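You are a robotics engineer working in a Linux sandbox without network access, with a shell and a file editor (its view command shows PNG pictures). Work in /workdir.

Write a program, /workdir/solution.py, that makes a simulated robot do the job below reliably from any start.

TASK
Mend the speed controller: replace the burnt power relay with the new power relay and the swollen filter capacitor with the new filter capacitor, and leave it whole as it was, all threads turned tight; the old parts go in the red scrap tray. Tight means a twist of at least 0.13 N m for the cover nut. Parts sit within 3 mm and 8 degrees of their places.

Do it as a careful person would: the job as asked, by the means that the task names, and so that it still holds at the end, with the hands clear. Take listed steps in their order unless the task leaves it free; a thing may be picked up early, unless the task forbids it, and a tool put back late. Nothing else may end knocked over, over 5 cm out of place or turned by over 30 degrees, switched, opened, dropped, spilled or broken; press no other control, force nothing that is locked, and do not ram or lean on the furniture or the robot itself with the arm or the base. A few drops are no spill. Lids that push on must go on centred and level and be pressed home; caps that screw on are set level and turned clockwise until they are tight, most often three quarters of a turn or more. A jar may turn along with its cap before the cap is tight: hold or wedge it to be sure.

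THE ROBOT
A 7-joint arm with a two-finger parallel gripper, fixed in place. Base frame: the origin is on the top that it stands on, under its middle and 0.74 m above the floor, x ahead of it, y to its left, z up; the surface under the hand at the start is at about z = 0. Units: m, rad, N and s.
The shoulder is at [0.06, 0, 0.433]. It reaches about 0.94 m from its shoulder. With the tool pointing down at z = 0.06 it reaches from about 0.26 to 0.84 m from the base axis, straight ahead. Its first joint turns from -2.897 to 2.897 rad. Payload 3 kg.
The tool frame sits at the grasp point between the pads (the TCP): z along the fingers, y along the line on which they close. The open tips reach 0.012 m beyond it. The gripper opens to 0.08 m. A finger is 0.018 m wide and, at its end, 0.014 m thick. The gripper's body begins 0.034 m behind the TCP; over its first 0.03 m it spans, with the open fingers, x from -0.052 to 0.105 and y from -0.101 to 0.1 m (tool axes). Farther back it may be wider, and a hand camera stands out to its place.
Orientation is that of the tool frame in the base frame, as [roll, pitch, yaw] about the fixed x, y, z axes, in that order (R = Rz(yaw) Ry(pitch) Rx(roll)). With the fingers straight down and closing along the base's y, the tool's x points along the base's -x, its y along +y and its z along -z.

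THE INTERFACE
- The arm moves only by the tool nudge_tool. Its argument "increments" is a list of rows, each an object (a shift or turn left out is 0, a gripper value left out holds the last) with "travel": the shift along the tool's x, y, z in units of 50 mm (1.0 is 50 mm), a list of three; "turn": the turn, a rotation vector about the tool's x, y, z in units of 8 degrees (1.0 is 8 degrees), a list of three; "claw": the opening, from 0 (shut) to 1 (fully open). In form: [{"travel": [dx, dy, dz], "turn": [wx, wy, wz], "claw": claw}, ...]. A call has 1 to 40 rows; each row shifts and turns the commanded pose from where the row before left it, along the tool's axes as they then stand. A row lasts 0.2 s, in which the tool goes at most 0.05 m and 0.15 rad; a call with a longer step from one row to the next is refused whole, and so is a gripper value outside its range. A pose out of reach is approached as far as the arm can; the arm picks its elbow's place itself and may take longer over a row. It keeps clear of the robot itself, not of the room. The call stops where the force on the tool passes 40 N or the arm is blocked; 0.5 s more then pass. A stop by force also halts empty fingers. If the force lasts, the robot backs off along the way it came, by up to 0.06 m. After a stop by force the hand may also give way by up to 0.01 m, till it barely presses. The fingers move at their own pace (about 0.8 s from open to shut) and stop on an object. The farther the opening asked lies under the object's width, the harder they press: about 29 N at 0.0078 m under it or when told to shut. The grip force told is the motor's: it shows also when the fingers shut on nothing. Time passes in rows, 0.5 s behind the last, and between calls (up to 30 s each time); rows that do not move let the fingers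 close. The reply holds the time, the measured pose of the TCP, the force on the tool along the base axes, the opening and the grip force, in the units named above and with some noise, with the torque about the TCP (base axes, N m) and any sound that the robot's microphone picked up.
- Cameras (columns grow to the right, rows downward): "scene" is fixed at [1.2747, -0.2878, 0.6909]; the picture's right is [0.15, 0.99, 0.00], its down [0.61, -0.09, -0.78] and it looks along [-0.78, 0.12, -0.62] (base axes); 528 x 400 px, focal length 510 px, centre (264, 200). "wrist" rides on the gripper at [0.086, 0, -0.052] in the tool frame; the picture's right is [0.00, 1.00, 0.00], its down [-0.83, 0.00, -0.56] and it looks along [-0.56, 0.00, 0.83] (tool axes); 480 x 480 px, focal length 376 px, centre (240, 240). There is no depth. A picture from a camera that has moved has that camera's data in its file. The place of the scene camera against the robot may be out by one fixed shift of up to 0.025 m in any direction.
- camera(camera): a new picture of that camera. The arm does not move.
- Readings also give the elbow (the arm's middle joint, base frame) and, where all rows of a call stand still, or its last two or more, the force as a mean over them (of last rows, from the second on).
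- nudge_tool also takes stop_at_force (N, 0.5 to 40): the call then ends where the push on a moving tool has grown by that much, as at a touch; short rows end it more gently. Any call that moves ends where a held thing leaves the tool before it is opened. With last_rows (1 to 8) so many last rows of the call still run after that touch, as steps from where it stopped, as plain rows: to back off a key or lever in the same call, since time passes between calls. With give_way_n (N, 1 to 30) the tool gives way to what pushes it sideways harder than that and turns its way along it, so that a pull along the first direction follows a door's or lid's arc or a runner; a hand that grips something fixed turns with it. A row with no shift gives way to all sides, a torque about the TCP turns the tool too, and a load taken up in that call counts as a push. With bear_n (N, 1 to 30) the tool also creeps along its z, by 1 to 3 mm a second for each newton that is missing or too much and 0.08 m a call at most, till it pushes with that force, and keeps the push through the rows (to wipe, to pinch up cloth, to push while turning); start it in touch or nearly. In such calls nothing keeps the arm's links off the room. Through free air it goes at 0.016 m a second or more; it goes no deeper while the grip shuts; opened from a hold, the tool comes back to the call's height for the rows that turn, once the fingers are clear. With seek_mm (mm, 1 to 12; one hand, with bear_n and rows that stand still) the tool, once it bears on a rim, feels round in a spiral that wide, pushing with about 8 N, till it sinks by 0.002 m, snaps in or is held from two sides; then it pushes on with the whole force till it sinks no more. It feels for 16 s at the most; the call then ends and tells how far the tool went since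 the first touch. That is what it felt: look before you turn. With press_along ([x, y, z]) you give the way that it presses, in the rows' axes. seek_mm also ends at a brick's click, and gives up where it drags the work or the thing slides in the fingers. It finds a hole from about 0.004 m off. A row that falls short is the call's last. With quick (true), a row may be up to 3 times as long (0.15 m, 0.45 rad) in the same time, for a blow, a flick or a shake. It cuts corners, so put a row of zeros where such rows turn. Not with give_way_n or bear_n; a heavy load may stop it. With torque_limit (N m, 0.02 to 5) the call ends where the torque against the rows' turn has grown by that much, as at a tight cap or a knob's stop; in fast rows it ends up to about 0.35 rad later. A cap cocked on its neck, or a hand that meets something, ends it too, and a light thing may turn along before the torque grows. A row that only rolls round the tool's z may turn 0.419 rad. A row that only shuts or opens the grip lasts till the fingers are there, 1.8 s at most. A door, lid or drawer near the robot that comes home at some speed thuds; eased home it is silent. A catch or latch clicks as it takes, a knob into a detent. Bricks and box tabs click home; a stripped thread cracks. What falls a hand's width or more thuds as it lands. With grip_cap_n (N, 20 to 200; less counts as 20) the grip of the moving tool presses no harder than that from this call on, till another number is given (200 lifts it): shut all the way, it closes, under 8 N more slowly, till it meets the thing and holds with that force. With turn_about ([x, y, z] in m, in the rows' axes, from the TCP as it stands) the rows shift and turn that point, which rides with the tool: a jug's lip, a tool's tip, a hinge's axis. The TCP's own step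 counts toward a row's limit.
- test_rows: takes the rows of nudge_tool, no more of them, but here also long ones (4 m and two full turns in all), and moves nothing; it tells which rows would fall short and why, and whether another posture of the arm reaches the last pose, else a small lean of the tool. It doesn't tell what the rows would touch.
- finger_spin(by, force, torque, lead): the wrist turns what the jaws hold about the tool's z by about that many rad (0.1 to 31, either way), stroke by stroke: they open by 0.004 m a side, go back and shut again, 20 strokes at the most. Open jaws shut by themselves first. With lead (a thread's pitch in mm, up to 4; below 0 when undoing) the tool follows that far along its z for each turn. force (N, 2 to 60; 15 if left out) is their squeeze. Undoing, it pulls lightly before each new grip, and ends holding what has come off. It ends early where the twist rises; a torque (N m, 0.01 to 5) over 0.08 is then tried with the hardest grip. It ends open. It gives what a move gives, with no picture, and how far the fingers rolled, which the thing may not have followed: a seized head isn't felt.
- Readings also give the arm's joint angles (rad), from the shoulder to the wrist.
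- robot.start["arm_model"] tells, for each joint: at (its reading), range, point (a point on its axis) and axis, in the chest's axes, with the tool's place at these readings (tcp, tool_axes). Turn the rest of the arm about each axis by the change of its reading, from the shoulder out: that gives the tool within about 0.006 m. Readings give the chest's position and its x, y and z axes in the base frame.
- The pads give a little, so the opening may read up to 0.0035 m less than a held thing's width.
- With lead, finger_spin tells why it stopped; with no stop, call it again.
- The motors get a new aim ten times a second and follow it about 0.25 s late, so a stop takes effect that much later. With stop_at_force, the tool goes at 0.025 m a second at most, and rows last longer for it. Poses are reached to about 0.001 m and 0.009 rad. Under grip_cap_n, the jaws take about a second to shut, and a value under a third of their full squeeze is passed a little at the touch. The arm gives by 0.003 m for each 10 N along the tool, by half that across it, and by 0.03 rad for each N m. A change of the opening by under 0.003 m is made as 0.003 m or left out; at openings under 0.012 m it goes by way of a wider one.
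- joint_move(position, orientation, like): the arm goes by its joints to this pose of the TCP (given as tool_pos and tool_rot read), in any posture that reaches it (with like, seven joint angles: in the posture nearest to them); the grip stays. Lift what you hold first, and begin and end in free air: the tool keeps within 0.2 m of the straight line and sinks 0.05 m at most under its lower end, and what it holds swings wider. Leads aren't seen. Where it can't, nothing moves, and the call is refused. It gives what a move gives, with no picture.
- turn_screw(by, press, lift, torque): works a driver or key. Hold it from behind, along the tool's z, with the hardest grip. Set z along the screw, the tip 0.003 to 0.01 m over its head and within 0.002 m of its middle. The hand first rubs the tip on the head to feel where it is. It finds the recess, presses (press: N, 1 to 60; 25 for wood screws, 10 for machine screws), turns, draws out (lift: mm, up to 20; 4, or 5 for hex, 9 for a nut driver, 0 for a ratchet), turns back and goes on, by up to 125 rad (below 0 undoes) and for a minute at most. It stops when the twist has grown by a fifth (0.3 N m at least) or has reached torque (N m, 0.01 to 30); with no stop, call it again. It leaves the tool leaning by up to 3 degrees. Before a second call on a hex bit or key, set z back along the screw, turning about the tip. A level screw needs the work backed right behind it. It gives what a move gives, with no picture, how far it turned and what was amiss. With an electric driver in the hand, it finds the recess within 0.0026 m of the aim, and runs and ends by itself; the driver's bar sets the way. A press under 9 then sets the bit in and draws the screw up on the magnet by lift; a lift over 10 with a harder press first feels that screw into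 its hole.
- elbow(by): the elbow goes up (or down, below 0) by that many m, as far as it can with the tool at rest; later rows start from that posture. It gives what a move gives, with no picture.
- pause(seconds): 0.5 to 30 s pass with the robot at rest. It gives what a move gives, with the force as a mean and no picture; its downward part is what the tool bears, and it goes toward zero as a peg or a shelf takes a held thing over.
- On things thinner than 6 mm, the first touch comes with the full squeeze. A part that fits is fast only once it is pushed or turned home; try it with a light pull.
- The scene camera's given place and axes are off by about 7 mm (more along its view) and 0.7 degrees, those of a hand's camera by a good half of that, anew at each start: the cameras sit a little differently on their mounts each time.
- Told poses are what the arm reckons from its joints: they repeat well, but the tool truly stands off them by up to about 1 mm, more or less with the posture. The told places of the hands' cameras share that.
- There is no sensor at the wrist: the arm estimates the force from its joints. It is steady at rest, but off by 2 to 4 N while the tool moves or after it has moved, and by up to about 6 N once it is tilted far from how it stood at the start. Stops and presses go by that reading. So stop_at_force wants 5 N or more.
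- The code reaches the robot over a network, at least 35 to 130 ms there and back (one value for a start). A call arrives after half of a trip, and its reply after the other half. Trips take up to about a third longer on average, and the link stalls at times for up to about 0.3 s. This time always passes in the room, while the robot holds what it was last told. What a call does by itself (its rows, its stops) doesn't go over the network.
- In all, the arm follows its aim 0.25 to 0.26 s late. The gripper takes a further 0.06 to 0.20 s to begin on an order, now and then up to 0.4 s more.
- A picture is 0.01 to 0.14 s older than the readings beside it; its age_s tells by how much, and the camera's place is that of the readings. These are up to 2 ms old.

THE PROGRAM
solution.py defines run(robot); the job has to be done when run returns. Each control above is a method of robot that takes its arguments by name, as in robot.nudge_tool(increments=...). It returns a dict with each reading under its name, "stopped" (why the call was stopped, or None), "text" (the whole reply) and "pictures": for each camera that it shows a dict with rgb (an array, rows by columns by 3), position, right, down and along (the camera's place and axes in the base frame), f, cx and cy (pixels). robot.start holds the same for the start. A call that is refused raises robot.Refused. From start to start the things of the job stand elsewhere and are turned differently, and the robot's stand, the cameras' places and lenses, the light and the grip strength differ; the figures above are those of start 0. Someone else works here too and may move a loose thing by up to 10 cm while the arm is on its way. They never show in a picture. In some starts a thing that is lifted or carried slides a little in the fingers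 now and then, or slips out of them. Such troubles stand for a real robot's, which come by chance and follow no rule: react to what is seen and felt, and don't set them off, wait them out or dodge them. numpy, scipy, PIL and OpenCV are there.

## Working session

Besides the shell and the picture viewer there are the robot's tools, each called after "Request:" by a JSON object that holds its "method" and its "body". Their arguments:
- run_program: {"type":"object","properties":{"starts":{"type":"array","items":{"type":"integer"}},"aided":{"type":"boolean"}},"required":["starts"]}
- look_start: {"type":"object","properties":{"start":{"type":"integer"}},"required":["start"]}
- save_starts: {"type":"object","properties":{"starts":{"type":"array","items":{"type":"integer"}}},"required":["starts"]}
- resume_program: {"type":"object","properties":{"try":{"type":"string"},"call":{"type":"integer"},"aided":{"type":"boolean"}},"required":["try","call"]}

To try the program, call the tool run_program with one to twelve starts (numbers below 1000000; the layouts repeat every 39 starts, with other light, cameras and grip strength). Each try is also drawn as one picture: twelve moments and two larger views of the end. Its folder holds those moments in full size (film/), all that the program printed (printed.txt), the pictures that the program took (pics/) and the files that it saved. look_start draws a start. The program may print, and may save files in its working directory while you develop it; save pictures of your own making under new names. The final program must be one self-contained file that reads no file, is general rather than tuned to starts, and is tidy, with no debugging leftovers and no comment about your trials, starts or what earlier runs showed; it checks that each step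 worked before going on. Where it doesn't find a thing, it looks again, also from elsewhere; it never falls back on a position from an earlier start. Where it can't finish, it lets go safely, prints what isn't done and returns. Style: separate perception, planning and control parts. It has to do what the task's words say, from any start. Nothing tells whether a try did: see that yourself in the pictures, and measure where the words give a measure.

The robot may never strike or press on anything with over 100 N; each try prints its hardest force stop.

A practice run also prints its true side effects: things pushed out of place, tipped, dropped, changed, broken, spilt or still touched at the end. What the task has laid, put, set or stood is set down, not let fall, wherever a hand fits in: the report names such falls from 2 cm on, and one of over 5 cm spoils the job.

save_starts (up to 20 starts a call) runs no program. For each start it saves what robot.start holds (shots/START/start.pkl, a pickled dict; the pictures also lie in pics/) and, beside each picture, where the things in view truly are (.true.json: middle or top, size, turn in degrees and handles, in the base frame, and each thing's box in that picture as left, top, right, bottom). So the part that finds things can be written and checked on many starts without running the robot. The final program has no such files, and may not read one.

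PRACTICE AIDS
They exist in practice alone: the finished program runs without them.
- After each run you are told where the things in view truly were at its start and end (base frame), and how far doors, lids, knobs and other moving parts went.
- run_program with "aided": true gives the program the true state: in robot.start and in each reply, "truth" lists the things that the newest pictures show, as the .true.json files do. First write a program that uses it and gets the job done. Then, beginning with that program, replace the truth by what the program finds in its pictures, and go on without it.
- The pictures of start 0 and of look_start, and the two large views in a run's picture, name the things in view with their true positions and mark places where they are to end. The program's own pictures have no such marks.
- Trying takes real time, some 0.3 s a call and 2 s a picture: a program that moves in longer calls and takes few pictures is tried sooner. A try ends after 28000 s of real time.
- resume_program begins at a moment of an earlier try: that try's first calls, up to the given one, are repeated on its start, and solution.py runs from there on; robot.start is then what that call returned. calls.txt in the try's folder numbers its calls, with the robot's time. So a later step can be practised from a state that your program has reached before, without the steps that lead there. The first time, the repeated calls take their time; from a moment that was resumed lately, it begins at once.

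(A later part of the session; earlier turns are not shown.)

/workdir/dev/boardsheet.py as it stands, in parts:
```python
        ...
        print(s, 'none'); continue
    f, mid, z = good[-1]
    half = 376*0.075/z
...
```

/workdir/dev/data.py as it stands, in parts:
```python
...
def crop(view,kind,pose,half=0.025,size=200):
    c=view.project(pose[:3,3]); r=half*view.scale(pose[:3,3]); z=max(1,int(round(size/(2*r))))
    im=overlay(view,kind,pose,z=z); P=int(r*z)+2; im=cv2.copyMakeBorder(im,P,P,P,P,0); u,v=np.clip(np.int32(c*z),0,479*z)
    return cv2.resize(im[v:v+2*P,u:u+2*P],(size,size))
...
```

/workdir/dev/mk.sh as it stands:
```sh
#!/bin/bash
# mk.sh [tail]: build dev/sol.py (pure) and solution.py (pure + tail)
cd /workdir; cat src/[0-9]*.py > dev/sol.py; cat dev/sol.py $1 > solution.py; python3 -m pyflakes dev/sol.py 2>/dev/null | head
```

View /workdir/tmp/last_062.png

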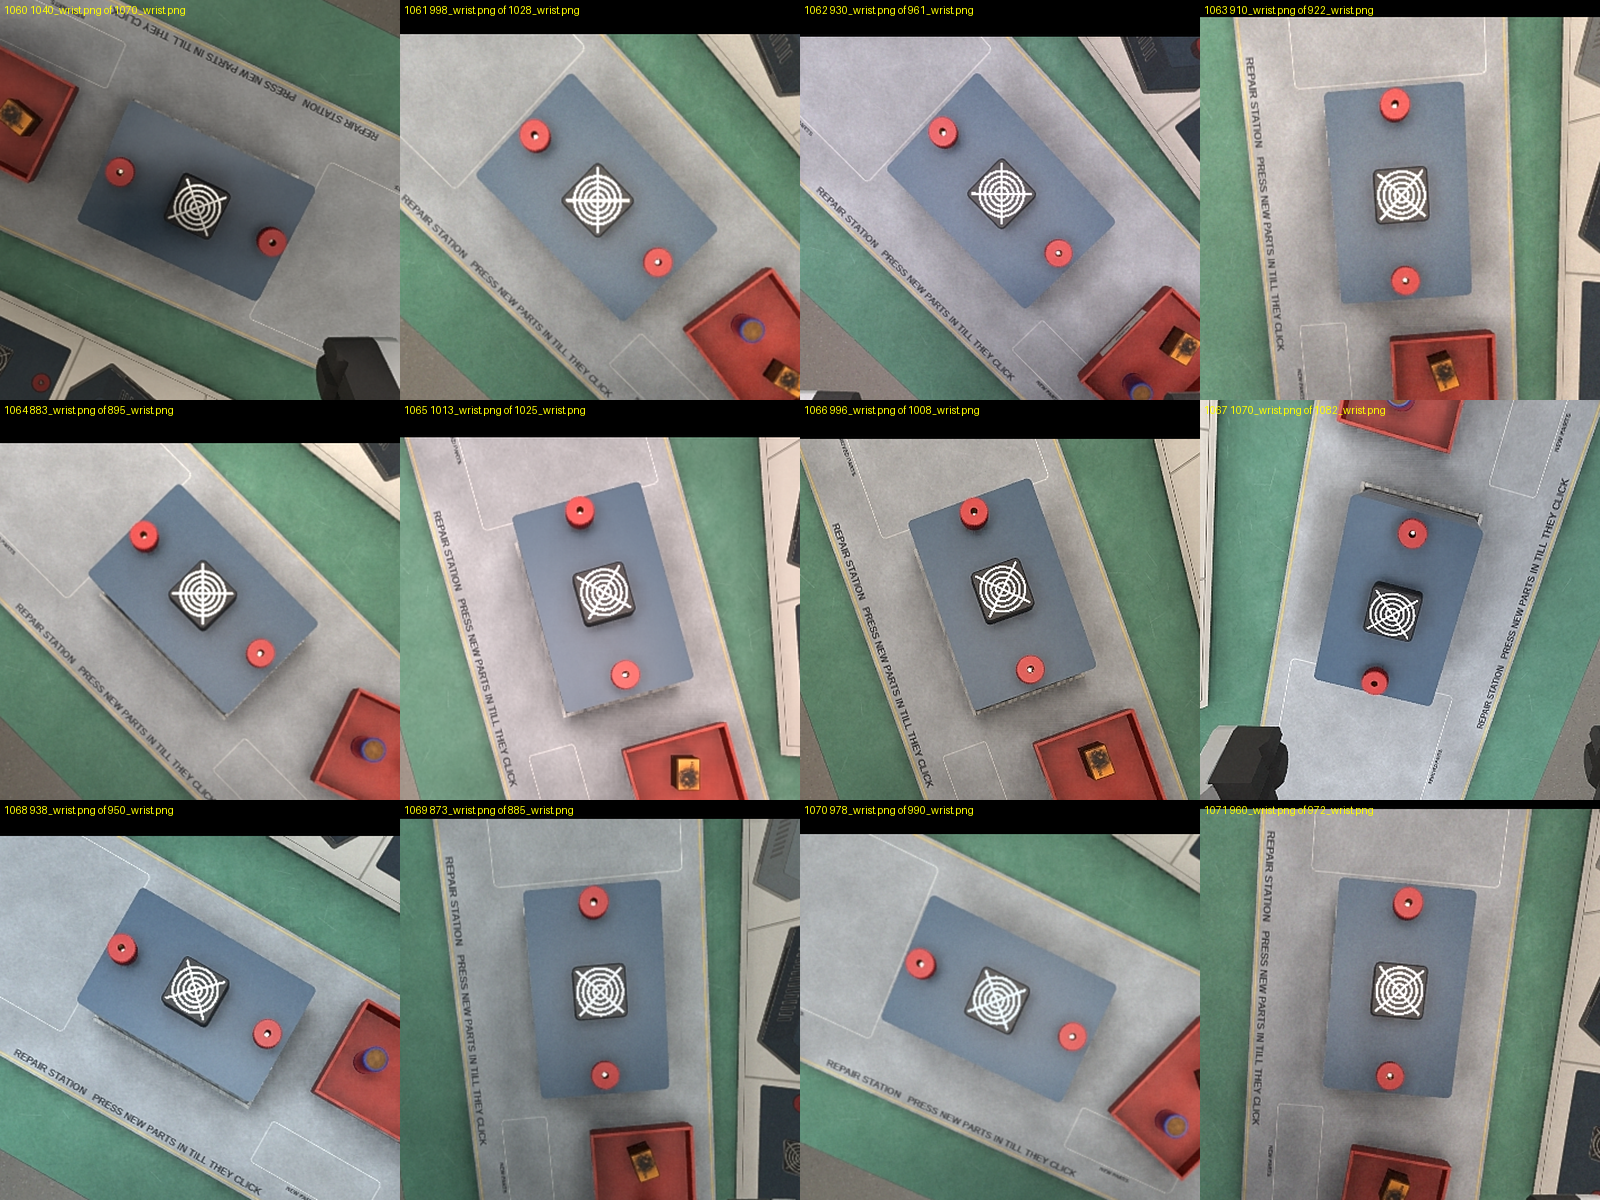

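View /workdir/tmp/board_062.png

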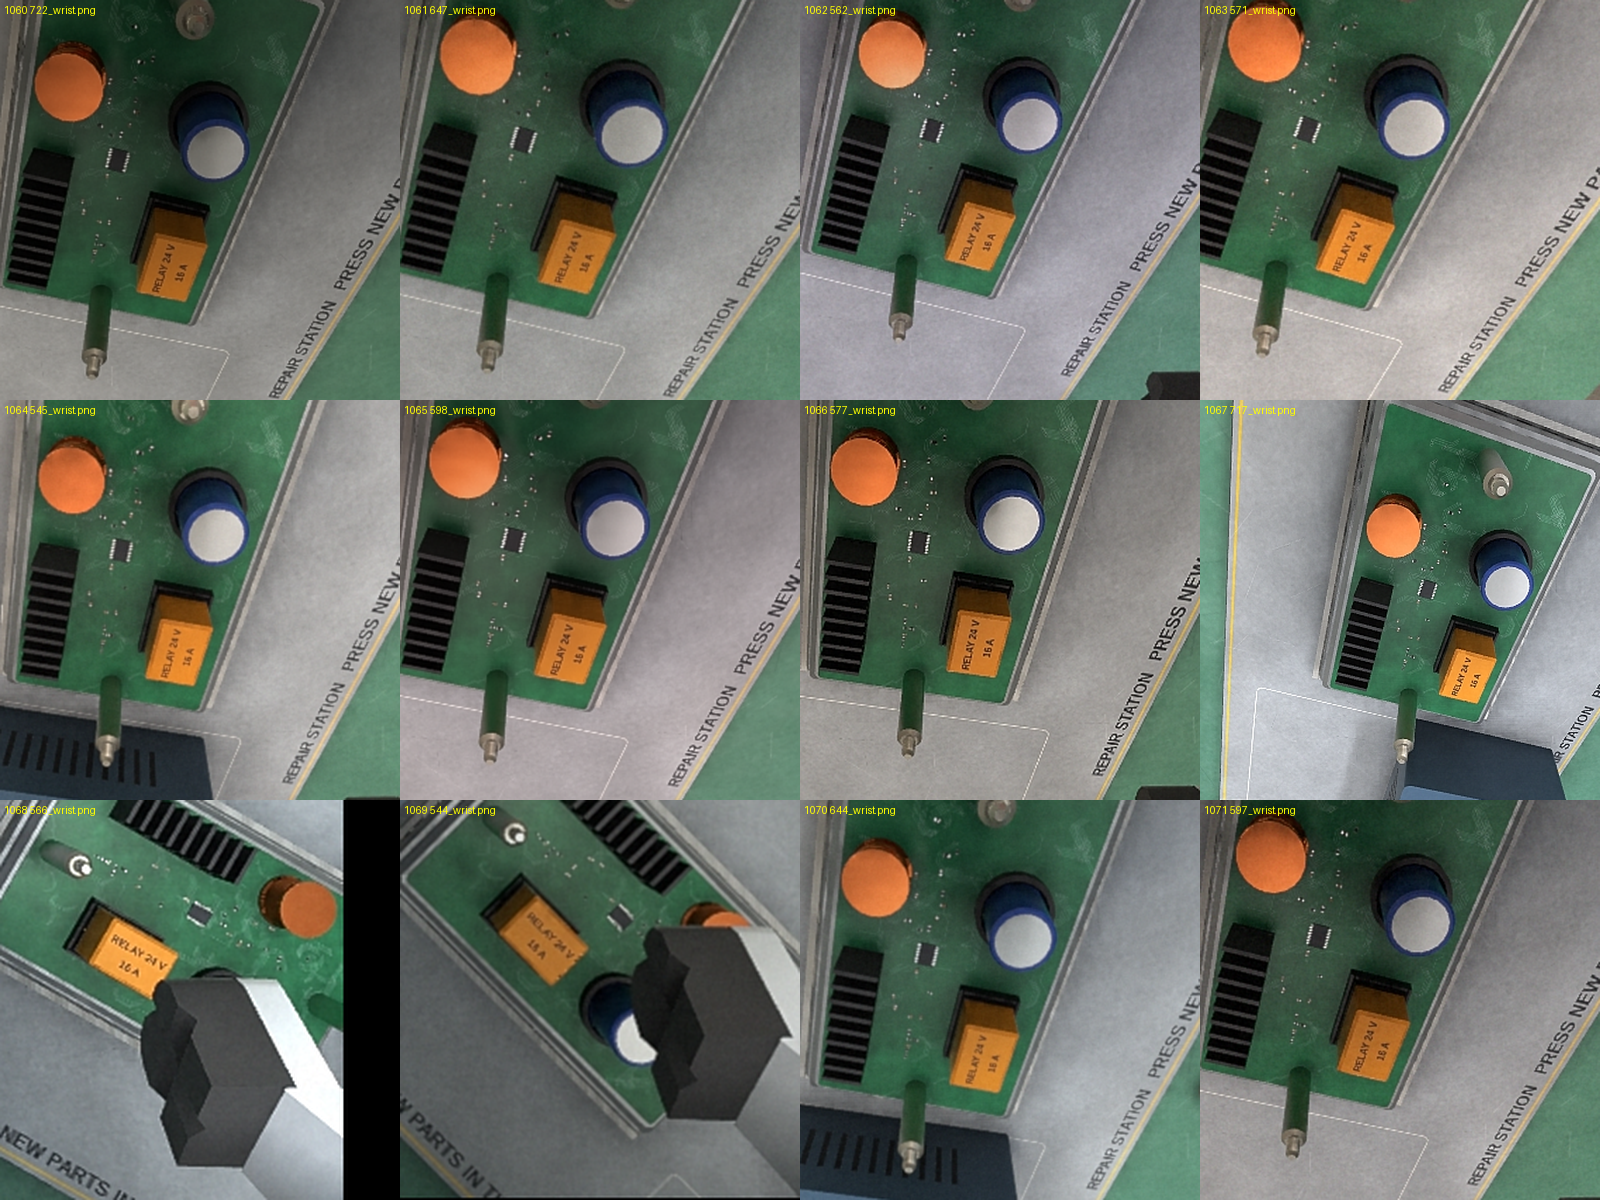

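```bash
cd /workdir && python3 dev/boardsheet.py 062 1068 && sed -i 's/f, mid, z = good\[-1\]/f, mid, z = good[int(os.environ.get("WHICH", -1))]/' dev/boardsheet.py && WHICH=-2 python3 dev/boardsheet.py 062 1068 1069 && python3 -c "
from PIL import Image
Image.open('/workdir/tmp/board_062.png').crop((0,0,800,400)).save('/workdir/tmp/board_1068.png')"
```

```text
1068 ['520', '551', '554', '566']
1068 ['520', '551', '554', '566']
1069 ['497', '500', '502', '529', '532', '544']
```

View /workdir/tmp/board_1068.png

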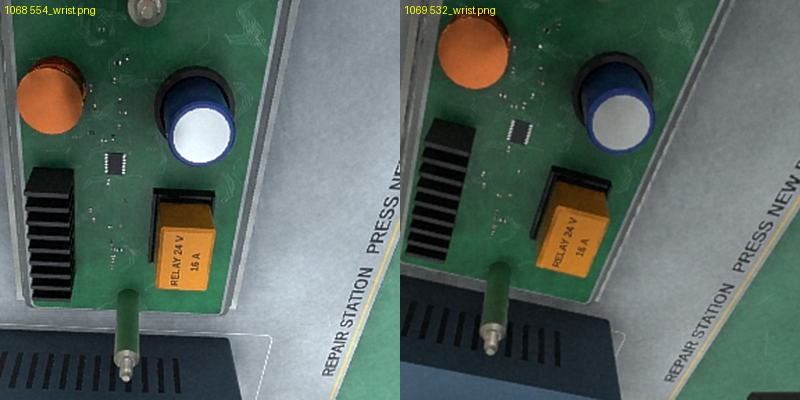

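Request:
{"method": "run_program", "body": {"starts": [1072,1073,1074,1075,1076,1077,1078,1079,1080,1081,1082,1083]}}

```text
start 1072: the program ran to its end; ended at 1396 s after 904 calls; force stops 1, the hardest at 40 N; side effects: none; picture: runs/063_start1072/film.png
truly, at the start (base frame, m): vented cover middle [0.583, 0.35, 0.055], turned -135.0 degrees; cover nut middle [0.629, 0.395, 0.083], turned -135.0 degrees; cover nut middle [0.538, 0.305, 0.083], turned -135.0 degrees; new power relay middle [0.68, 0.46, 0.018], turned 156.0 degrees; new filter capacitor middle [0.264, 0.288, 0.011], turned -170.0 degrees; red scrap tray top [0.474, 0.191, 0.012], turned 45.0 degrees
truly, at the end (base frame, m): vented cover middle [0.584, 0.351, 0.055], turned -135.0 degrees; cover nut middle [0.629, 0.396, 0.083], turned -112.0 degrees; cover nut middle [0.538, 0.306, 0.083], turned 111.0 degrees; burnt power relay middle [0.496, 0.213, 0.026], turned -120.0 degrees; swollen filter capacitor middle [0.454, 0.17, 0.029], turned 180.0 degrees; red scrap tray top [0.474, 0.192, 0.012], turned 45.0 degrees; scrap tray middle [0.474, 0.192, 0.019], turned -135.0 degrees; speed controller base middle [0.584, 0.351, 0.045], turned -135.0 degrees; repair jig middle [0.577, 0.358, 0.006], turned -135.0 degrees; speed controller leaflet middle [0.798, 0.15, 0.133], turned -148.0 degrees; yellow bench cloth middle [0.518, -0.101, 0.024], its own corners [[0.584, -0.127, 0.002], [0.525, -0.193, 0.021], [0.424, -0.112, 0.014], [0.643, -0.069, 0.001]], 17% lying open
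tighten the second nut: the second nut slipped out of the fingers
The controller is mended.

start 1073: the program ran to its end; ended at 1365 s after 860 calls; force stops 1, the hardest at 40 N; side effects: none; picture: runs/063_start1073/film.png
truly, at the start (base frame, m): vented cover middle [0.407, 0.527, 0.055], turned -135.0 degrees; cover nut middle [0.452, 0.572, 0.083], turned -135.0 degrees; cover nut middle [0.361, 0.481, 0.083], turned -135.0 degrees; new power relay middle [0.286, 0.471, 0.018], turned -83.0 degrees; new filter capacitor middle [0.186, 0.466, 0.019], turned -49.0 degrees; red scrap tray top [0.297, 0.368, 0.012], turned 45.0 degrees; yellow bench cloth middle [0.341, 0.075, 0.024], its own corners [[0.407, 0.05, 0.002], [0.348, -0.016, 0.021], [0.248, 0.065, 0.014], [0.466, 0.108, 0.001]], 17% lying open; speed controller leaflet middle [0.601, 0.372, 0.133], turned -132.0 degrees; scrap tray middle [0.297, 0.368, 0.019], turned -135.0 degrees
truly, at the end (base frame, m): vented cover middle [0.408, 0.528, 0.055], turned -135.0 degrees; burnt power relay middle [0.32, 0.388, 0.026], turned -120.0 degrees; swollen filter capacitor middle [0.278, 0.345, 0.029], turned -180.0 degrees; red scrap tray top [0.298, 0.368, 0.012], turned 45.0 degrees; scrap tray middle [0.298, 0.368, 0.019], turned -135.0 degrees; speed controller base middle [0.408, 0.528, 0.045], turned -135.0 degrees; repair jig middle [0.4, 0.534, 0.006], turned -135.0 degrees; speed controller leaflet middle [0.601, 0.372, 0.133], turned -132.0 degrees; yellow bench cloth middle [0.341, 0.075, 0.024], its own corners [[0.407, 0.05, 0.002], [0.348, -0.016, 0.021], [0.248, 0.065, 0.014], [0.466, 0.108, 0.001]], 17% lying open
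The controller is mended.

start 1074: the program ran to its end; ended at 1562 s after 911 calls; force stops 0; side effects: none; picture: runs/063_start1074/film.png
truly, at the start (base frame, m): vented cover middle [0.407, 0.668, 0.055], turned -135.0 degrees; cover nut middle [0.452, 0.713, 0.083], turned -135.0 degrees; cover nut middle [0.361, 0.623, 0.083], turned -135.0 degrees; new power relay middle [0.455, 0.574, 0.018], turned 70.0 degrees; new filter capacitor middle [0.147, 0.689, 0.011], turned 105.0 degrees; red scrap tray top [0.241, 0.539, 0.012], turned -1.0 degrees; yellow bench cloth middle [0.341, 0.217, 0.024], its own corners [[0.407, 0.191, 0.002], [0.348, 0.126, 0.021], [0.248, 0.207, 0.014], [0.466, 0.249, 0.001]], 17% lying open
truly, at the end (base frame, m): vented cover middle [0.407, 0.667, 0.055], turned -135.0 degrees; cover nut middle [0.452, 0.712, 0.083], turned -142.0 degrees; cover nut middle [0.361, 0.622, 0.083], turned -63.0 degrees; burnt power relay middle [0.212, 0.539, 0.026], turned 0.0 degrees; swollen filter capacitor middle [0.273, 0.538, 0.029], turned -30.0 degrees; red scrap tray top [0.241, 0.539, 0.012], turned -1.0 degrees; scrap tray middle [0.241, 0.539, 0.019], turned 179.0 degrees; speed controller base middle [0.407, 0.667, 0.045], turned -135.0 degrees; repair jig middle [0.4, 0.675, 0.006], turned -135.0 degrees; speed controller leaflet middle [0.589, 0.451, 0.133], turned -138.0 degrees; yellow bench cloth middle [0.341, 0.217, 0.024], its own corners [[0.407, 0.191, 0.002], [0.348, 0.126, 0.021], [0.248, 0.207, 0.014], [0.466, 0.249, 0.001]], 17% lying open
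The controller is mended.

start 1075: the program ran to its end; ended at 1396 s after 900 calls; force stops 1, the hardest at 40 N; side effects: none; picture: runs/063_start1075/film.png
truly, at the start (base frame, m): vented cover middle [0.336, 0.668, 0.055], turned -135.0 degrees; cover nut middle [0.382, 0.713, 0.083], turned -135.0 degrees; cover nut middle [0.291, 0.623, 0.083], turned -135.0 degrees; new power relay middle [0.21, 0.707, 0.018], turned 23.0 degrees; new filter capacitor middle [0.091, 0.588, 0.019], turned -52.0 degrees; red scrap tray top [0.19, 0.53, 0.012], turned 163.0 degrees; scrap tray middle [0.19, 0.53, 0.019], turned -17.0 degrees; yellow bench cloth middle [0.271, 0.217, 0.024], its own corners [[0.336, 0.191, 0.002], [0.278, 0.125, 0.021], [0.177, 0.206, 0.014], [0.395, 0.249, 0.001]], 17% lying open; speed controller leaflet middle [0.529, 0.461, 0.133], turned -123.0 degrees; speed controller base middle [0.336, 0.668, 0.045], turned -135.0 degrees; repair jig middle [0.329, 0.675, 0.006], turned -135.0 degrees
truly, at the end (base frame, m): vented cover middle [0.336, 0.669, 0.055], turned -135.0 degrees; cover nut middle [0.381, 0.714, 0.083], turned 55.0 degrees; cover nut middle [0.291, 0.623, 0.083], turned 95.0 degrees; burnt power relay middle [0.216, 0.523, 0.022], turned -90.0 degrees; swollen filter capacitor middle [0.161, 0.541, 0.029], turned -60.0 degrees; red scrap tray top [0.19, 0.531, 0.012], turned 163.0 degrees; scrap tray middle [0.19, 0.531, 0.019], turned -17.0 degrees; speed controller base middle [0.336, 0.668, 0.045], turned -135.0 degrees; repair jig middle [0.329, 0.676, 0.006], turned -135.0 degrees; speed controller leaflet middle [0.529, 0.461, 0.133], turned -123.0 degrees; yellow bench cloth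 middle [0.271, 0.217, 0.024], its own corners [[0.336, 0.191, 0.002], [0.278, 0.125, 0.021], [0.177, 0.206, 0.014], [0.395, 0.249, 0.001]], 17% lying open
scrap the burnt relay: the burnt relay slipped out of the fingers
The controller is mended.

start 1076: the program ran to its end; ended at 1531 s after 878 calls; force stops 0; side effects: none; picture: runs/063_start1076/film.png
truly, at the start (base frame, m): vented cover middle [0.704, -0.371, 0.055], turned 135.0 degrees; cover nut middle [0.749, -0.416, 0.083], turned 135.0 degrees; cover nut middle [0.658, -0.326, 0.083], turned 135.0 degrees; new power relay middle [0.777, -0.243, 0.014], turned 42.0 degrees; new filter capacitor middle [0.634, -0.162, 0.019], turned -173.0 degrees; red scrap tray top [0.536, -0.266, 0.012], turned -9.0 degrees; scrap tray middle [0.536, -0.266, 0.019], turned 171.0 degrees
truly, at the end (base frame, m): vented cover middle [0.704, -0.37, 0.055], turned 134.0 degrees; cover nut middle [0.749, -0.416, 0.083], turned -163.0 degrees; cover nut middle [0.659, -0.325, 0.083], turned -161.0 degrees; burnt power relay middle [0.565, -0.271, 0.026], turned 180.0 degrees; swollen filter capacitor middle [0.506, -0.261, 0.029], turned 120.0 degrees; red scrap tray top [0.537, -0.266, 0.012], turned -9.0 degrees; scrap tray middle [0.537, -0.266, 0.019], turned 171.0 degrees; speed controller base middle [0.704, -0.37, 0.045], turned 135.0 degrees; repair jig middle [0.711, -0.364, 0.006], turned 135.0 degrees; speed controller leaflet middle [0.537, -0.56, 0.133], turned 136.0 degrees; yellow bench cloth middle [0.252, -0.306, 0.024], its own corners [[0.227, -0.371, 0.002], [0.161, -0.313, 0.021], [0.242, -0.212, 0.014], [0.285, -0.43, 0.001]], 17% lying open
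The controller is mended.

start 1077: the program ran to its end; ended at 1428 s after 848 calls; force stops 0; side effects: none; picture: runs/063_start1077/film.png
truly, at the start (base frame, m): vented cover middle [0.442, 0.633, 0.055], turned -135.0 degrees; cover nut middle [0.487, 0.678, 0.083], turned -135.0 degrees; cover nut middle [0.397, 0.588, 0.083], turned -135.0 degrees; new power relay middle [0.332, 0.717, 0.016], turned -137.0 degrees; new filter capacitor middle [0.243, 0.542, 0.023], turned -135.0 degrees; red scrap tray top [0.332, 0.474, 0.012], turned 45.0 degrees; scrap tray middle [0.332, 0.474, 0.019], turned -135.0 degrees
truly, at the end (base frame, m): vented cover middle [0.44, 0.631, 0.055], turned -135.0 degrees; cover nut middle [0.486, 0.677, 0.083], turned -161.0 degrees; cover nut middle [0.395, 0.586, 0.083], turned -84.0 degrees; burnt power relay middle [0.352, 0.494, 0.026], turned 30.0 degrees; swollen filter capacitor middle [0.309, 0.451, 0.029], turned -6.0 degrees; red scrap tray top [0.331, 0.473, 0.012], turned 45.0 degrees; scrap tray middle [0.331, 0.473, 0.019], turned -135.0 degrees; speed controller base middle [0.441, 0.632, 0.045], turned -135.0 degrees; repair jig middle [0.434, 0.639, 0.006], turned -135.0 degrees; speed controller leaflet middle [0.591, 0.439, 0.133], turned -137.0 degrees; yellow bench cloth middle [0.376, 0.182, 0.024], its own corners [[0.442, 0.156, 0.002], [0.383, 0.09, 0.021], [0.283, 0.171, 0.014], [0.501, 0.214, 0.001]], 17% lying open
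The controller is mended.

start 1078: the program ran to its end; ended at 1215 s after 788 calls; force stops 0; side effects: none; picture: runs/063_start1078/film.png
truly, at the start (base frame, m): vented cover middle [0.371, 0.562, 0.055], turned -135.0 degrees; cover nut middle [0.417, 0.607, 0.083], turned -135.0 degrees; cover nut middle [0.326, 0.517, 0.083], turned -135.0 degrees; new power relay middle [0.503, 0.587, 0.018], turned -60.0 degrees; new filter capacitor middle [0.173, 0.471, 0.023], turned -135.0 degrees; red scrap tray top [0.262, 0.403, 0.012], turned 45.0 degrees; scrap tray middle [0.262, 0.403, 0.019], turned -135.0 degrees; speed controller base middle [0.371, 0.562, 0.045], turned -135.0 degrees; speed controller leaflet middle [0.529, 0.382, 0.133], turned -136.0 degrees; repair jig middle [0.364, 0.569, 0.006], turned -135.0 degrees; yellow bench cloth middle [0.306, 0.111, 0.024], its own corners [[0.372, 0.085, 0.002], [0.313, 0.02, 0.021], [0.212, 0.101, 0.014], [0.431, 0.143, 0.001]], 17% lying open
truly, at the end (base frame, m): vented cover middle [0.372, 0.562, 0.055], turned -136.0 degrees; cover nut middle [0.417, 0.607, 0.083], turned 61.0 degrees; cover nut middle [0.326, 0.517, 0.083], turned -55.0 degrees; burnt power relay middle [0.283, 0.425, 0.026], turned 60.0 degrees; swollen filter capacitor middle [0.24, 0.383, 0.029], turned -152.0 degrees; red scrap tray top [0.262, 0.403, 0.012], turned 45.0 degrees; scrap tray middle [0.262, 0.403, 0.019], turned -135.0 degrees; speed controller base middle [0.371, 0.562, 0.045], turned -135.0 degrees; repair jig middle [0.365, 0.569, 0.006], turned -135.0 degrees; speed controller leaflet middle [0.529, 0.382, 0.133], turned -136.0 degrees; yellow bench cloth middle [0.306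, 0.111, 0.024], its own corners [[0.372, 0.085, 0.002], [0.313, 0.02, 0.021], [0.212, 0.101, 0.014], [0.431, 0.143, 0.001]], 17% lying open
The controller is mended.

start 1079: the program ran to its end; ended at 1379 s after 876 calls; force stops 0; side effects: none; picture: runs/063_start1079/film.png
truly, at the start (base frame, m): vented cover middle [0.633, -0.3, 0.055], turned 135.0 degrees; cover nut middle [0.678, -0.346, 0.083], turned 135.0 degrees; cover nut middle [0.588, -0.255, 0.083], turned 135.0 degrees; new power relay middle [0.713, -0.398, 0.018], turned 66.0 degrees; new filter capacitor middle [0.52, -0.074, 0.019], turned -152.0 degrees; red scrap tray top [0.474, -0.191, 0.012], turned -45.0 degrees; scrap tray middle [0.474, -0.191, 0.019], turned 135.0 degrees; speed controller base middle [0.633, -0.3, 0.045], turned 135.0 degrees; speed controller leaflet middle [0.427, -0.504, 0.133], turned 126.0 degrees; repair jig middle [0.64, -0.293, 0.006], turned 135.0 degrees; yellow bench cloth middle [0.182, -0.235, 0.024], its own corners [[0.156, -0.301, 0.002], [0.09, -0.242, 0.021], [0.171, -0.141, 0.014], [0.214, -0.36, 0.001]], 17% lying open
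truly, at the end (base frame, m): vented cover middle [0.632, -0.299, 0.055], turned 135.0 degrees; cover nut middle [0.677, -0.345, 0.083], turned 85.0 degrees; cover nut middle [0.587, -0.254, 0.083], turned 34.0 degrees; burnt power relay middle [0.495, -0.211, 0.026], turned 120.0 degrees; swollen filter capacitor middle [0.452, -0.17, 0.029], turned 90.0 degrees; red scrap tray top [0.473, -0.19, 0.012], turned -45.0 degrees; scrap tray middle [0.473, -0.19, 0.019], turned 135.0 degrees; speed controller base middle [0.632, -0.299, 0.045], turned 135.0 degrees; repair jig middle [0.639, -0.292, 0.006], turned 135.0 degrees; yellow bench cloth middle [0.182, -0.235, 0.024], its own corners [[0.156, -0.301, 0.002], [0.09, -0.242, 0.021], [0.171, -0.141, 0.014], [0.214, -0.36, 0.001]], 17% lying open; speed controller leaflet middle [0.427, -0.504, 0.133], turned 126.0 degrees
The controller is mended.

start 1080: the program ran to its end; ended at 1330 s after 884 calls; force stops 0; side effects: none; picture: runs/063_start1080/film.png
truly, at the start (base frame, m): vented cover middle [0.61, 0.085, 0.055], turned 180.0 degrees; cover nut middle [0.674, 0.085, 0.083], turned -180.0 degrees; cover nut middle [0.546, 0.085, 0.083], turned -180.0 degrees; new power relay middle [0.734, 0.107, 0.018], turned 67.0 degrees; new filter capacitor middle [0.426, 0.166, 0.019], turned -108.0 degrees; red scrap tray top [0.42, 0.05, 0.012], turned 0.0 degrees; scrap tray middle [0.42, 0.05, 0.019], turned 180.0 degrees
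truly, at the end (base frame, m): vented cover middle [0.611, 0.084, 0.055], turned 180.0 degrees; cover nut middle [0.674, 0.084, 0.083], turned -154.0 degrees; cover nut middle [0.546, 0.085, 0.083], turned -135.0 degrees; burnt power relay middle [0.392, 0.048, 0.026], turned 180.0 degrees; swollen filter capacitor middle [0.451, 0.049, 0.029], turned 147.0 degrees; red scrap tray top [0.42, 0.05, 0.012], turned 0.0 degrees; scrap tray middle [0.42, 0.05, 0.019], turned 180.0 degrees; speed controller base middle [0.61, 0.084, 0.045], turned 180.0 degrees; repair jig middle [0.61, 0.094, 0.006], turned 180.0 degrees; speed controller leaflet middle [0.595, -0.214, 0.133], turned 178.0 degrees; yellow bench cloth middle [0.245, -0.188, 0.024], its own corners [[0.273, -0.252, 0.002], [0.185, -0.257, 0.021], [0.171, -0.129, 0.014], [0.356, -0.253, 0.001]], 17% lying open
The controller is mended.

start 1081: the program ran to its end; ended at 1480 s after 875 calls; force stops 0; side effects: none; picture: runs/063_start1081/film.png
truly, at the start (base frame, m): vented cover middle [0.477, 0.597, 0.055], turned -135.0 degrees; cover nut middle [0.523, 0.643, 0.083], turned -135.0 degrees; cover nut middle [0.432, 0.552, 0.083], turned -135.0 degrees; new power relay middle [0.298, 0.643, 0.01], turned 122.0 degrees; new filter capacitor middle [0.234, 0.503, 0.019], turned -40.0 degrees; red scrap tray top [0.339, 0.425, 0.012], turned -137.0 degrees; scrap tray middle [0.339, 0.425, 0.019], turned 43.0 degrees; speed controller base middle [0.477, 0.597, 0.045], turned -135.0 degrees; repair jig middle [0.47, 0.604, 0.006], turned -135.0 degrees; yellow bench cloth middle [0.412, 0.146, 0.024], its own corners [[0.478, 0.121, 0.002], [0.419, 0.055, 0.021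], [0.318, 0.136, 0.014], [0.537, 0.179, 0.001]], 17% lying open
truly, at the end (base frame, m): vented cover middle [0.478, 0.597, 0.055], turned -135.0 degrees; cover nut middle [0.524, 0.643, 0.083], turned -99.0 degrees; cover nut middle [0.433, 0.553, 0.083], turned -37.0 degrees; burnt power relay middle [0.361, 0.445, 0.026], turned -150.0 degrees; swollen filter capacitor middle [0.318, 0.406, 0.029], turned 0.0 degrees; red scrap tray top [0.339, 0.425, 0.012], turned -137.0 degrees; scrap tray middle [0.339, 0.425, 0.019], turned 43.0 degrees; speed controller base middle [0.478, 0.598, 0.045], turned -135.0 degrees; repair jig middle [0.471, 0.605, 0.006], turned -135.0 degrees; yellow bench cloth middle [0.412, 0.146, 0.024], its own corners [[0.478, 0.121, 0.002], [0.419, 0.055, 0.021], [0.318, 0.136, 0.014], [0.537, 0.179, 0.001]], 17% lying open; speed controller leaflet middle [0.679, 0.438, 0.133], turned -132.0 degrees
The controller is mended.

start 1082: the program ran to its end; ended at 1382 s after 888 calls; force stops 0; side effects: none; picture: runs/063_start1082/film.png
truly, at the start (base frame, m): vented cover middle [0.336, 0.668, 0.055], turned -135.0 degrees; cover nut middle [0.382, 0.713, 0.083], turned -135.0 degrees; cover nut middle [0.291, 0.623, 0.083], turned -135.0 degrees; new power relay middle [0.349, 0.562, 0.018], turned -79.0 degrees; new filter capacitor middle [0.1, 0.604, 0.019], turned 29.0 degrees; red scrap tray top [0.204, 0.523, 0.012], turned 134.0 degrees; speed controller leaflet middle [0.527, 0.463, 0.133], turned -147.0 degrees; yellow bench cloth middle [0.271, 0.217, 0.024], its own corners [[0.337, 0.191, 0.002], [0.278, 0.126, 0.021], [0.177, 0.207, 0.014], [0.396, 0.249, 0.001]], 17% lying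 open; scrap tray middle [0.204, 0.523, 0.019], turned -46.0 degrees; speed controller base middle [0.336, 0.668, 0.045], turned -135.0 degrees
truly, at the end (base frame, m): vented cover middle [0.336, 0.666, 0.055], turned -135.0 degrees; cover nut middle [0.381, 0.711, 0.083], turned -103.0 degrees; cover nut middle [0.291, 0.621, 0.083], turned 13.0 degrees; burnt power relay middle [0.183, 0.543, 0.026], turned 120.0 degrees; swollen filter capacitor middle [0.226, 0.5, 0.029], turned -60.0 degrees; red scrap tray top [0.204, 0.522, 0.012], turned 134.0 degrees; scrap tray middle [0.204, 0.522, 0.019], turned -46.0 degrees; speed controller base middle [0.336, 0.666, 0.045], turned -135.0 degrees; repair jig middle [0.329, 0.674, 0.006], turned -135.0 degrees; speed controller leaflet middle [0.527, 0.463, 0.133], turned -147.0 degrees; yellow bench cloth middle [0.271, 0.217, 0.024], its own corners [[0.337, 0.191, 0.002], [0.278, 0.126, 0.021], [0.177, 0.207, 0.014], [0.396, 0.249, 0.001]], 17% lying open
fit the new relay: the jaws missed the new relay
The controller is mended.

start 1083: the program ran to its end; ended at 1375 s after 843 calls; force stops 0; side effects: none; picture: runs/063_start1083/film.png
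truly, at the start (base frame, m): vented cover middle [0.66, 0.235, 0.055], turned 180.0 degrees; cover nut middle [0.724, 0.235, 0.083], turned -180.0 degrees; cover nut middle [0.596, 0.235, 0.083], turned -180.0 degrees; new power relay middle [0.728, 0.324, 0.018], turned -15.0 degrees; new filter capacitor middle [0.425, 0.306, 0.019], turned -104.0 degrees; red scrap tray top [0.47, 0.2, 0.012], turned 0.0 degrees; scrap tray middle [0.47, 0.2, 0.019], turned 180.0 degrees; speed controller leaflet middle [0.631, -0.024, 0.133], turned 178.0 degrees; speed controller base middle [0.66, 0.235, 0.045], turned 180.0 degrees; repair jig middle [0.66, 0.245, 0.006], turned 180.0 degrees; yellow bench cloth middle [0.295, -0.038, 0.024], its own corners [[0.323, -0.102, 0.002], [0.235, -0.107, 0.021], [0.221, 0.021, 0.014], [0.406, -0.103, 0.001]], 17% lying open
truly, at the end (base frame, m): vented cover middle [0.659, 0.236, 0.055], turned 180.0 degrees; cover nut middle [0.723, 0.235, 0.083], turned 72.0 degrees; cover nut middle [0.595, 0.236, 0.083], turned 74.0 degrees; burnt power relay middle [0.499, 0.2, 0.026], turned 1.0 degrees; swollen filter capacitor middle [0.439, 0.2, 0.029], turned 120.0 degrees; red scrap tray top [0.469, 0.2, 0.012], turned 0.0 degrees; scrap tray middle [0.469, 0.2, 0.019], turned 180.0 degrees; speed controller base middle [0.659, 0.236, 0.045], turned 180.0 degrees; repair jig middle [0.659, 0.245, 0.006], turned 180.0 degrees; speed controller leaflet middle [0.631, -0.024, 0.133], turned 178.0 degrees; yellow bench cloth middle [0.295, -0.038, 0.024], its own corners [[0.323, -0.102, 0.002], [0.235, -0.107, 0.021], [0.221, 0.021, 0.014], [0.406, -0.103, 0.001]], 17% lying open
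fit the new relay: the new relay is not where it was
The controller is mended.
```

```bash
cd /workdir && python3 dev/boardsheet.py 063 $(seq 1072 1083) >/dev/null; python3 dev/lastsheet.py 063 $(seq 1072 1083); grep -h -i 'passed\|40 N' runs/05[0-8]*/log.txt runs/060*/log.txt 2>/dev/null | sed 's/  */ /g' | cut -c1-200 | head -20; grep -c . runs/063_start1073/calls.txt; grep -v -E '^[0-9]+ [0-9.]+ s (nudge_tool|camera|joint_move)$' runs/063_start1073/calls.txt | head
```

```text
 550 916.2 ! nudge_tool stopped in row 10: the force on the tool passed its limit at 40 N (the snap F [0.7, 0.4, 3.2] z 0.0744 o 0.0
860
```

View /workdir/tmp/last_063.png

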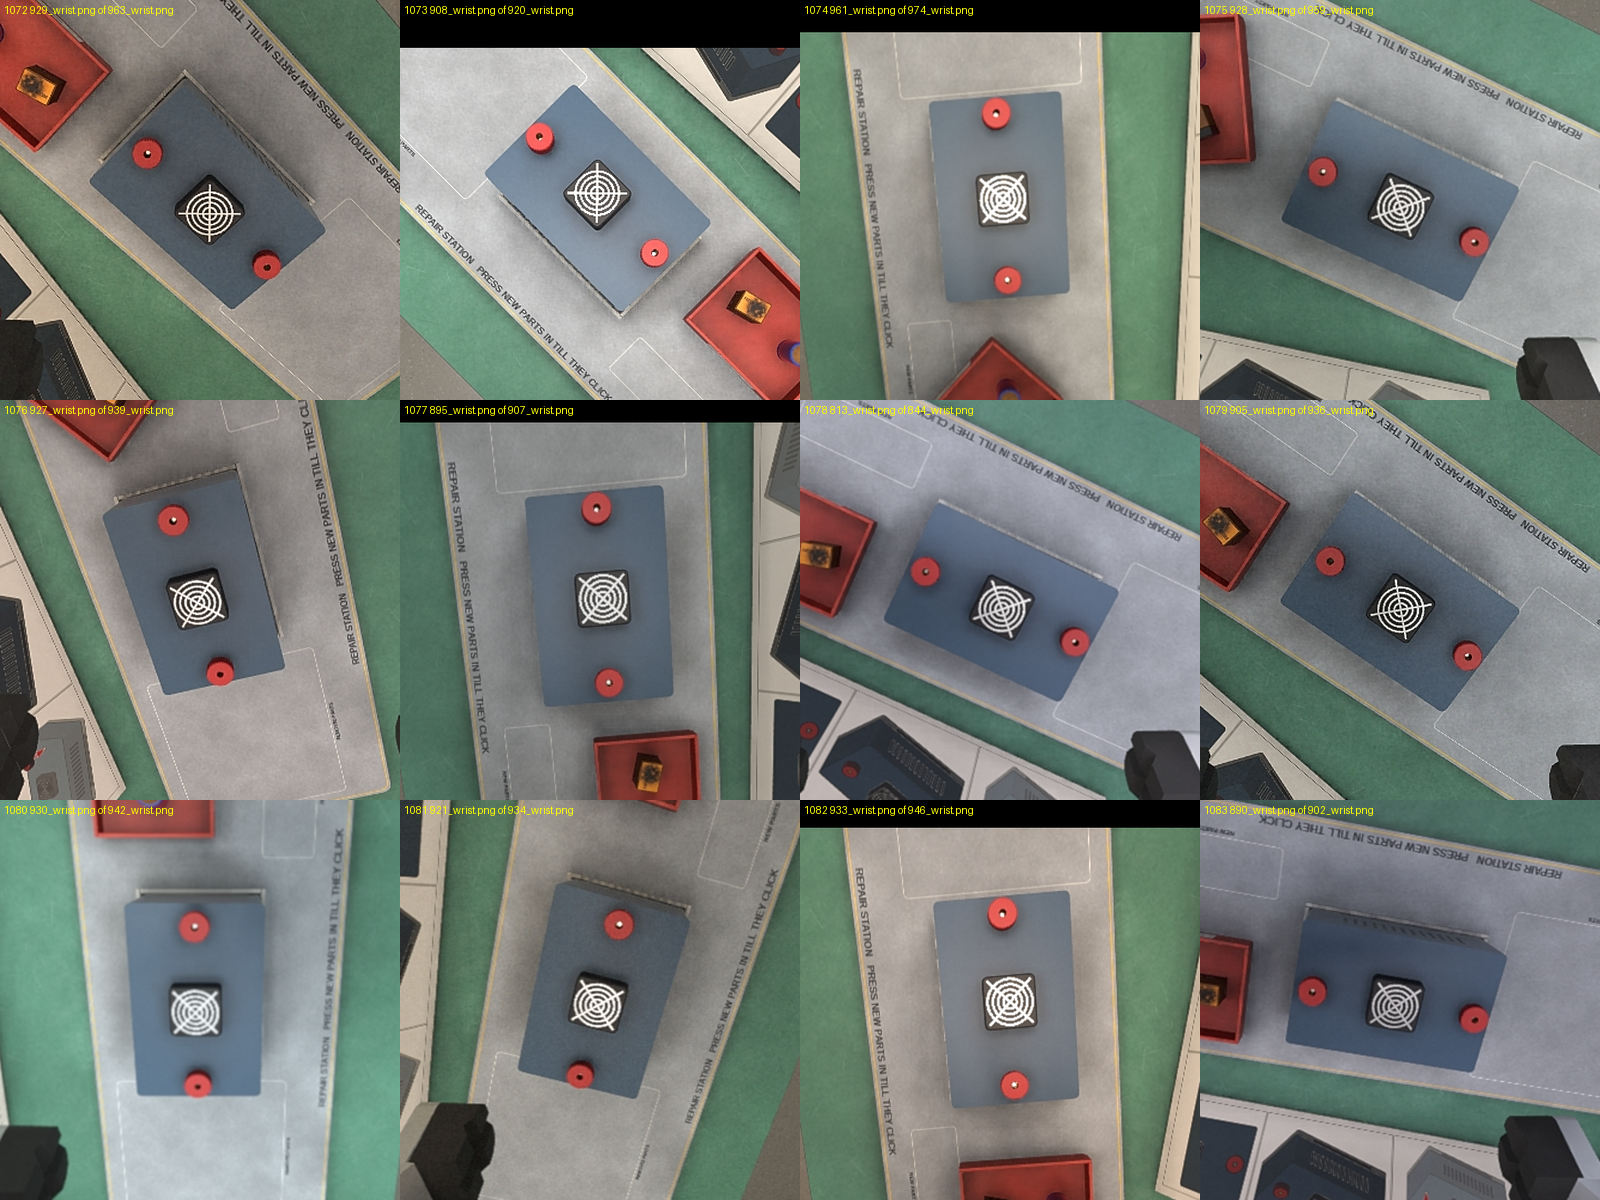

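View /workdir/tmp/board_063.png

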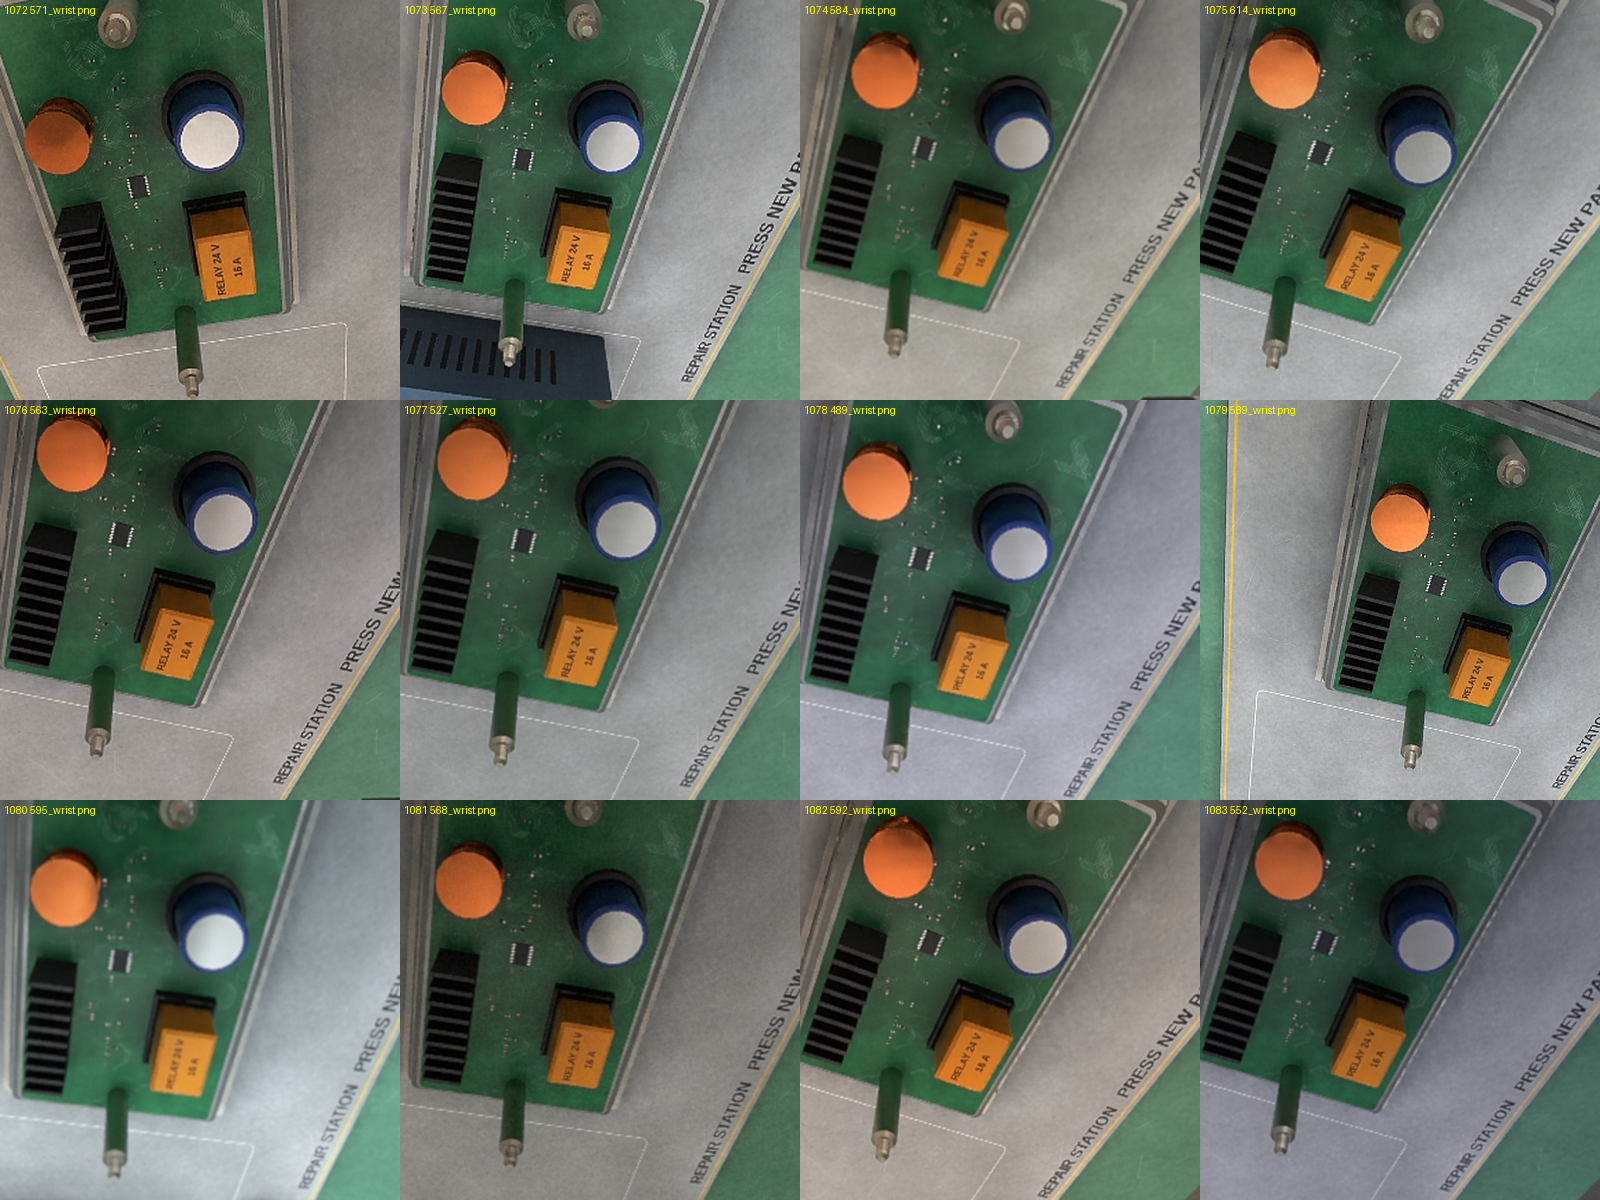

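```bash
cd /workdir && cmp solution.py tmp/final_candidate_4.py && dev/mk.sh dev/trace.py && wc -l solution.py
```

```text
2705 solution.py
```

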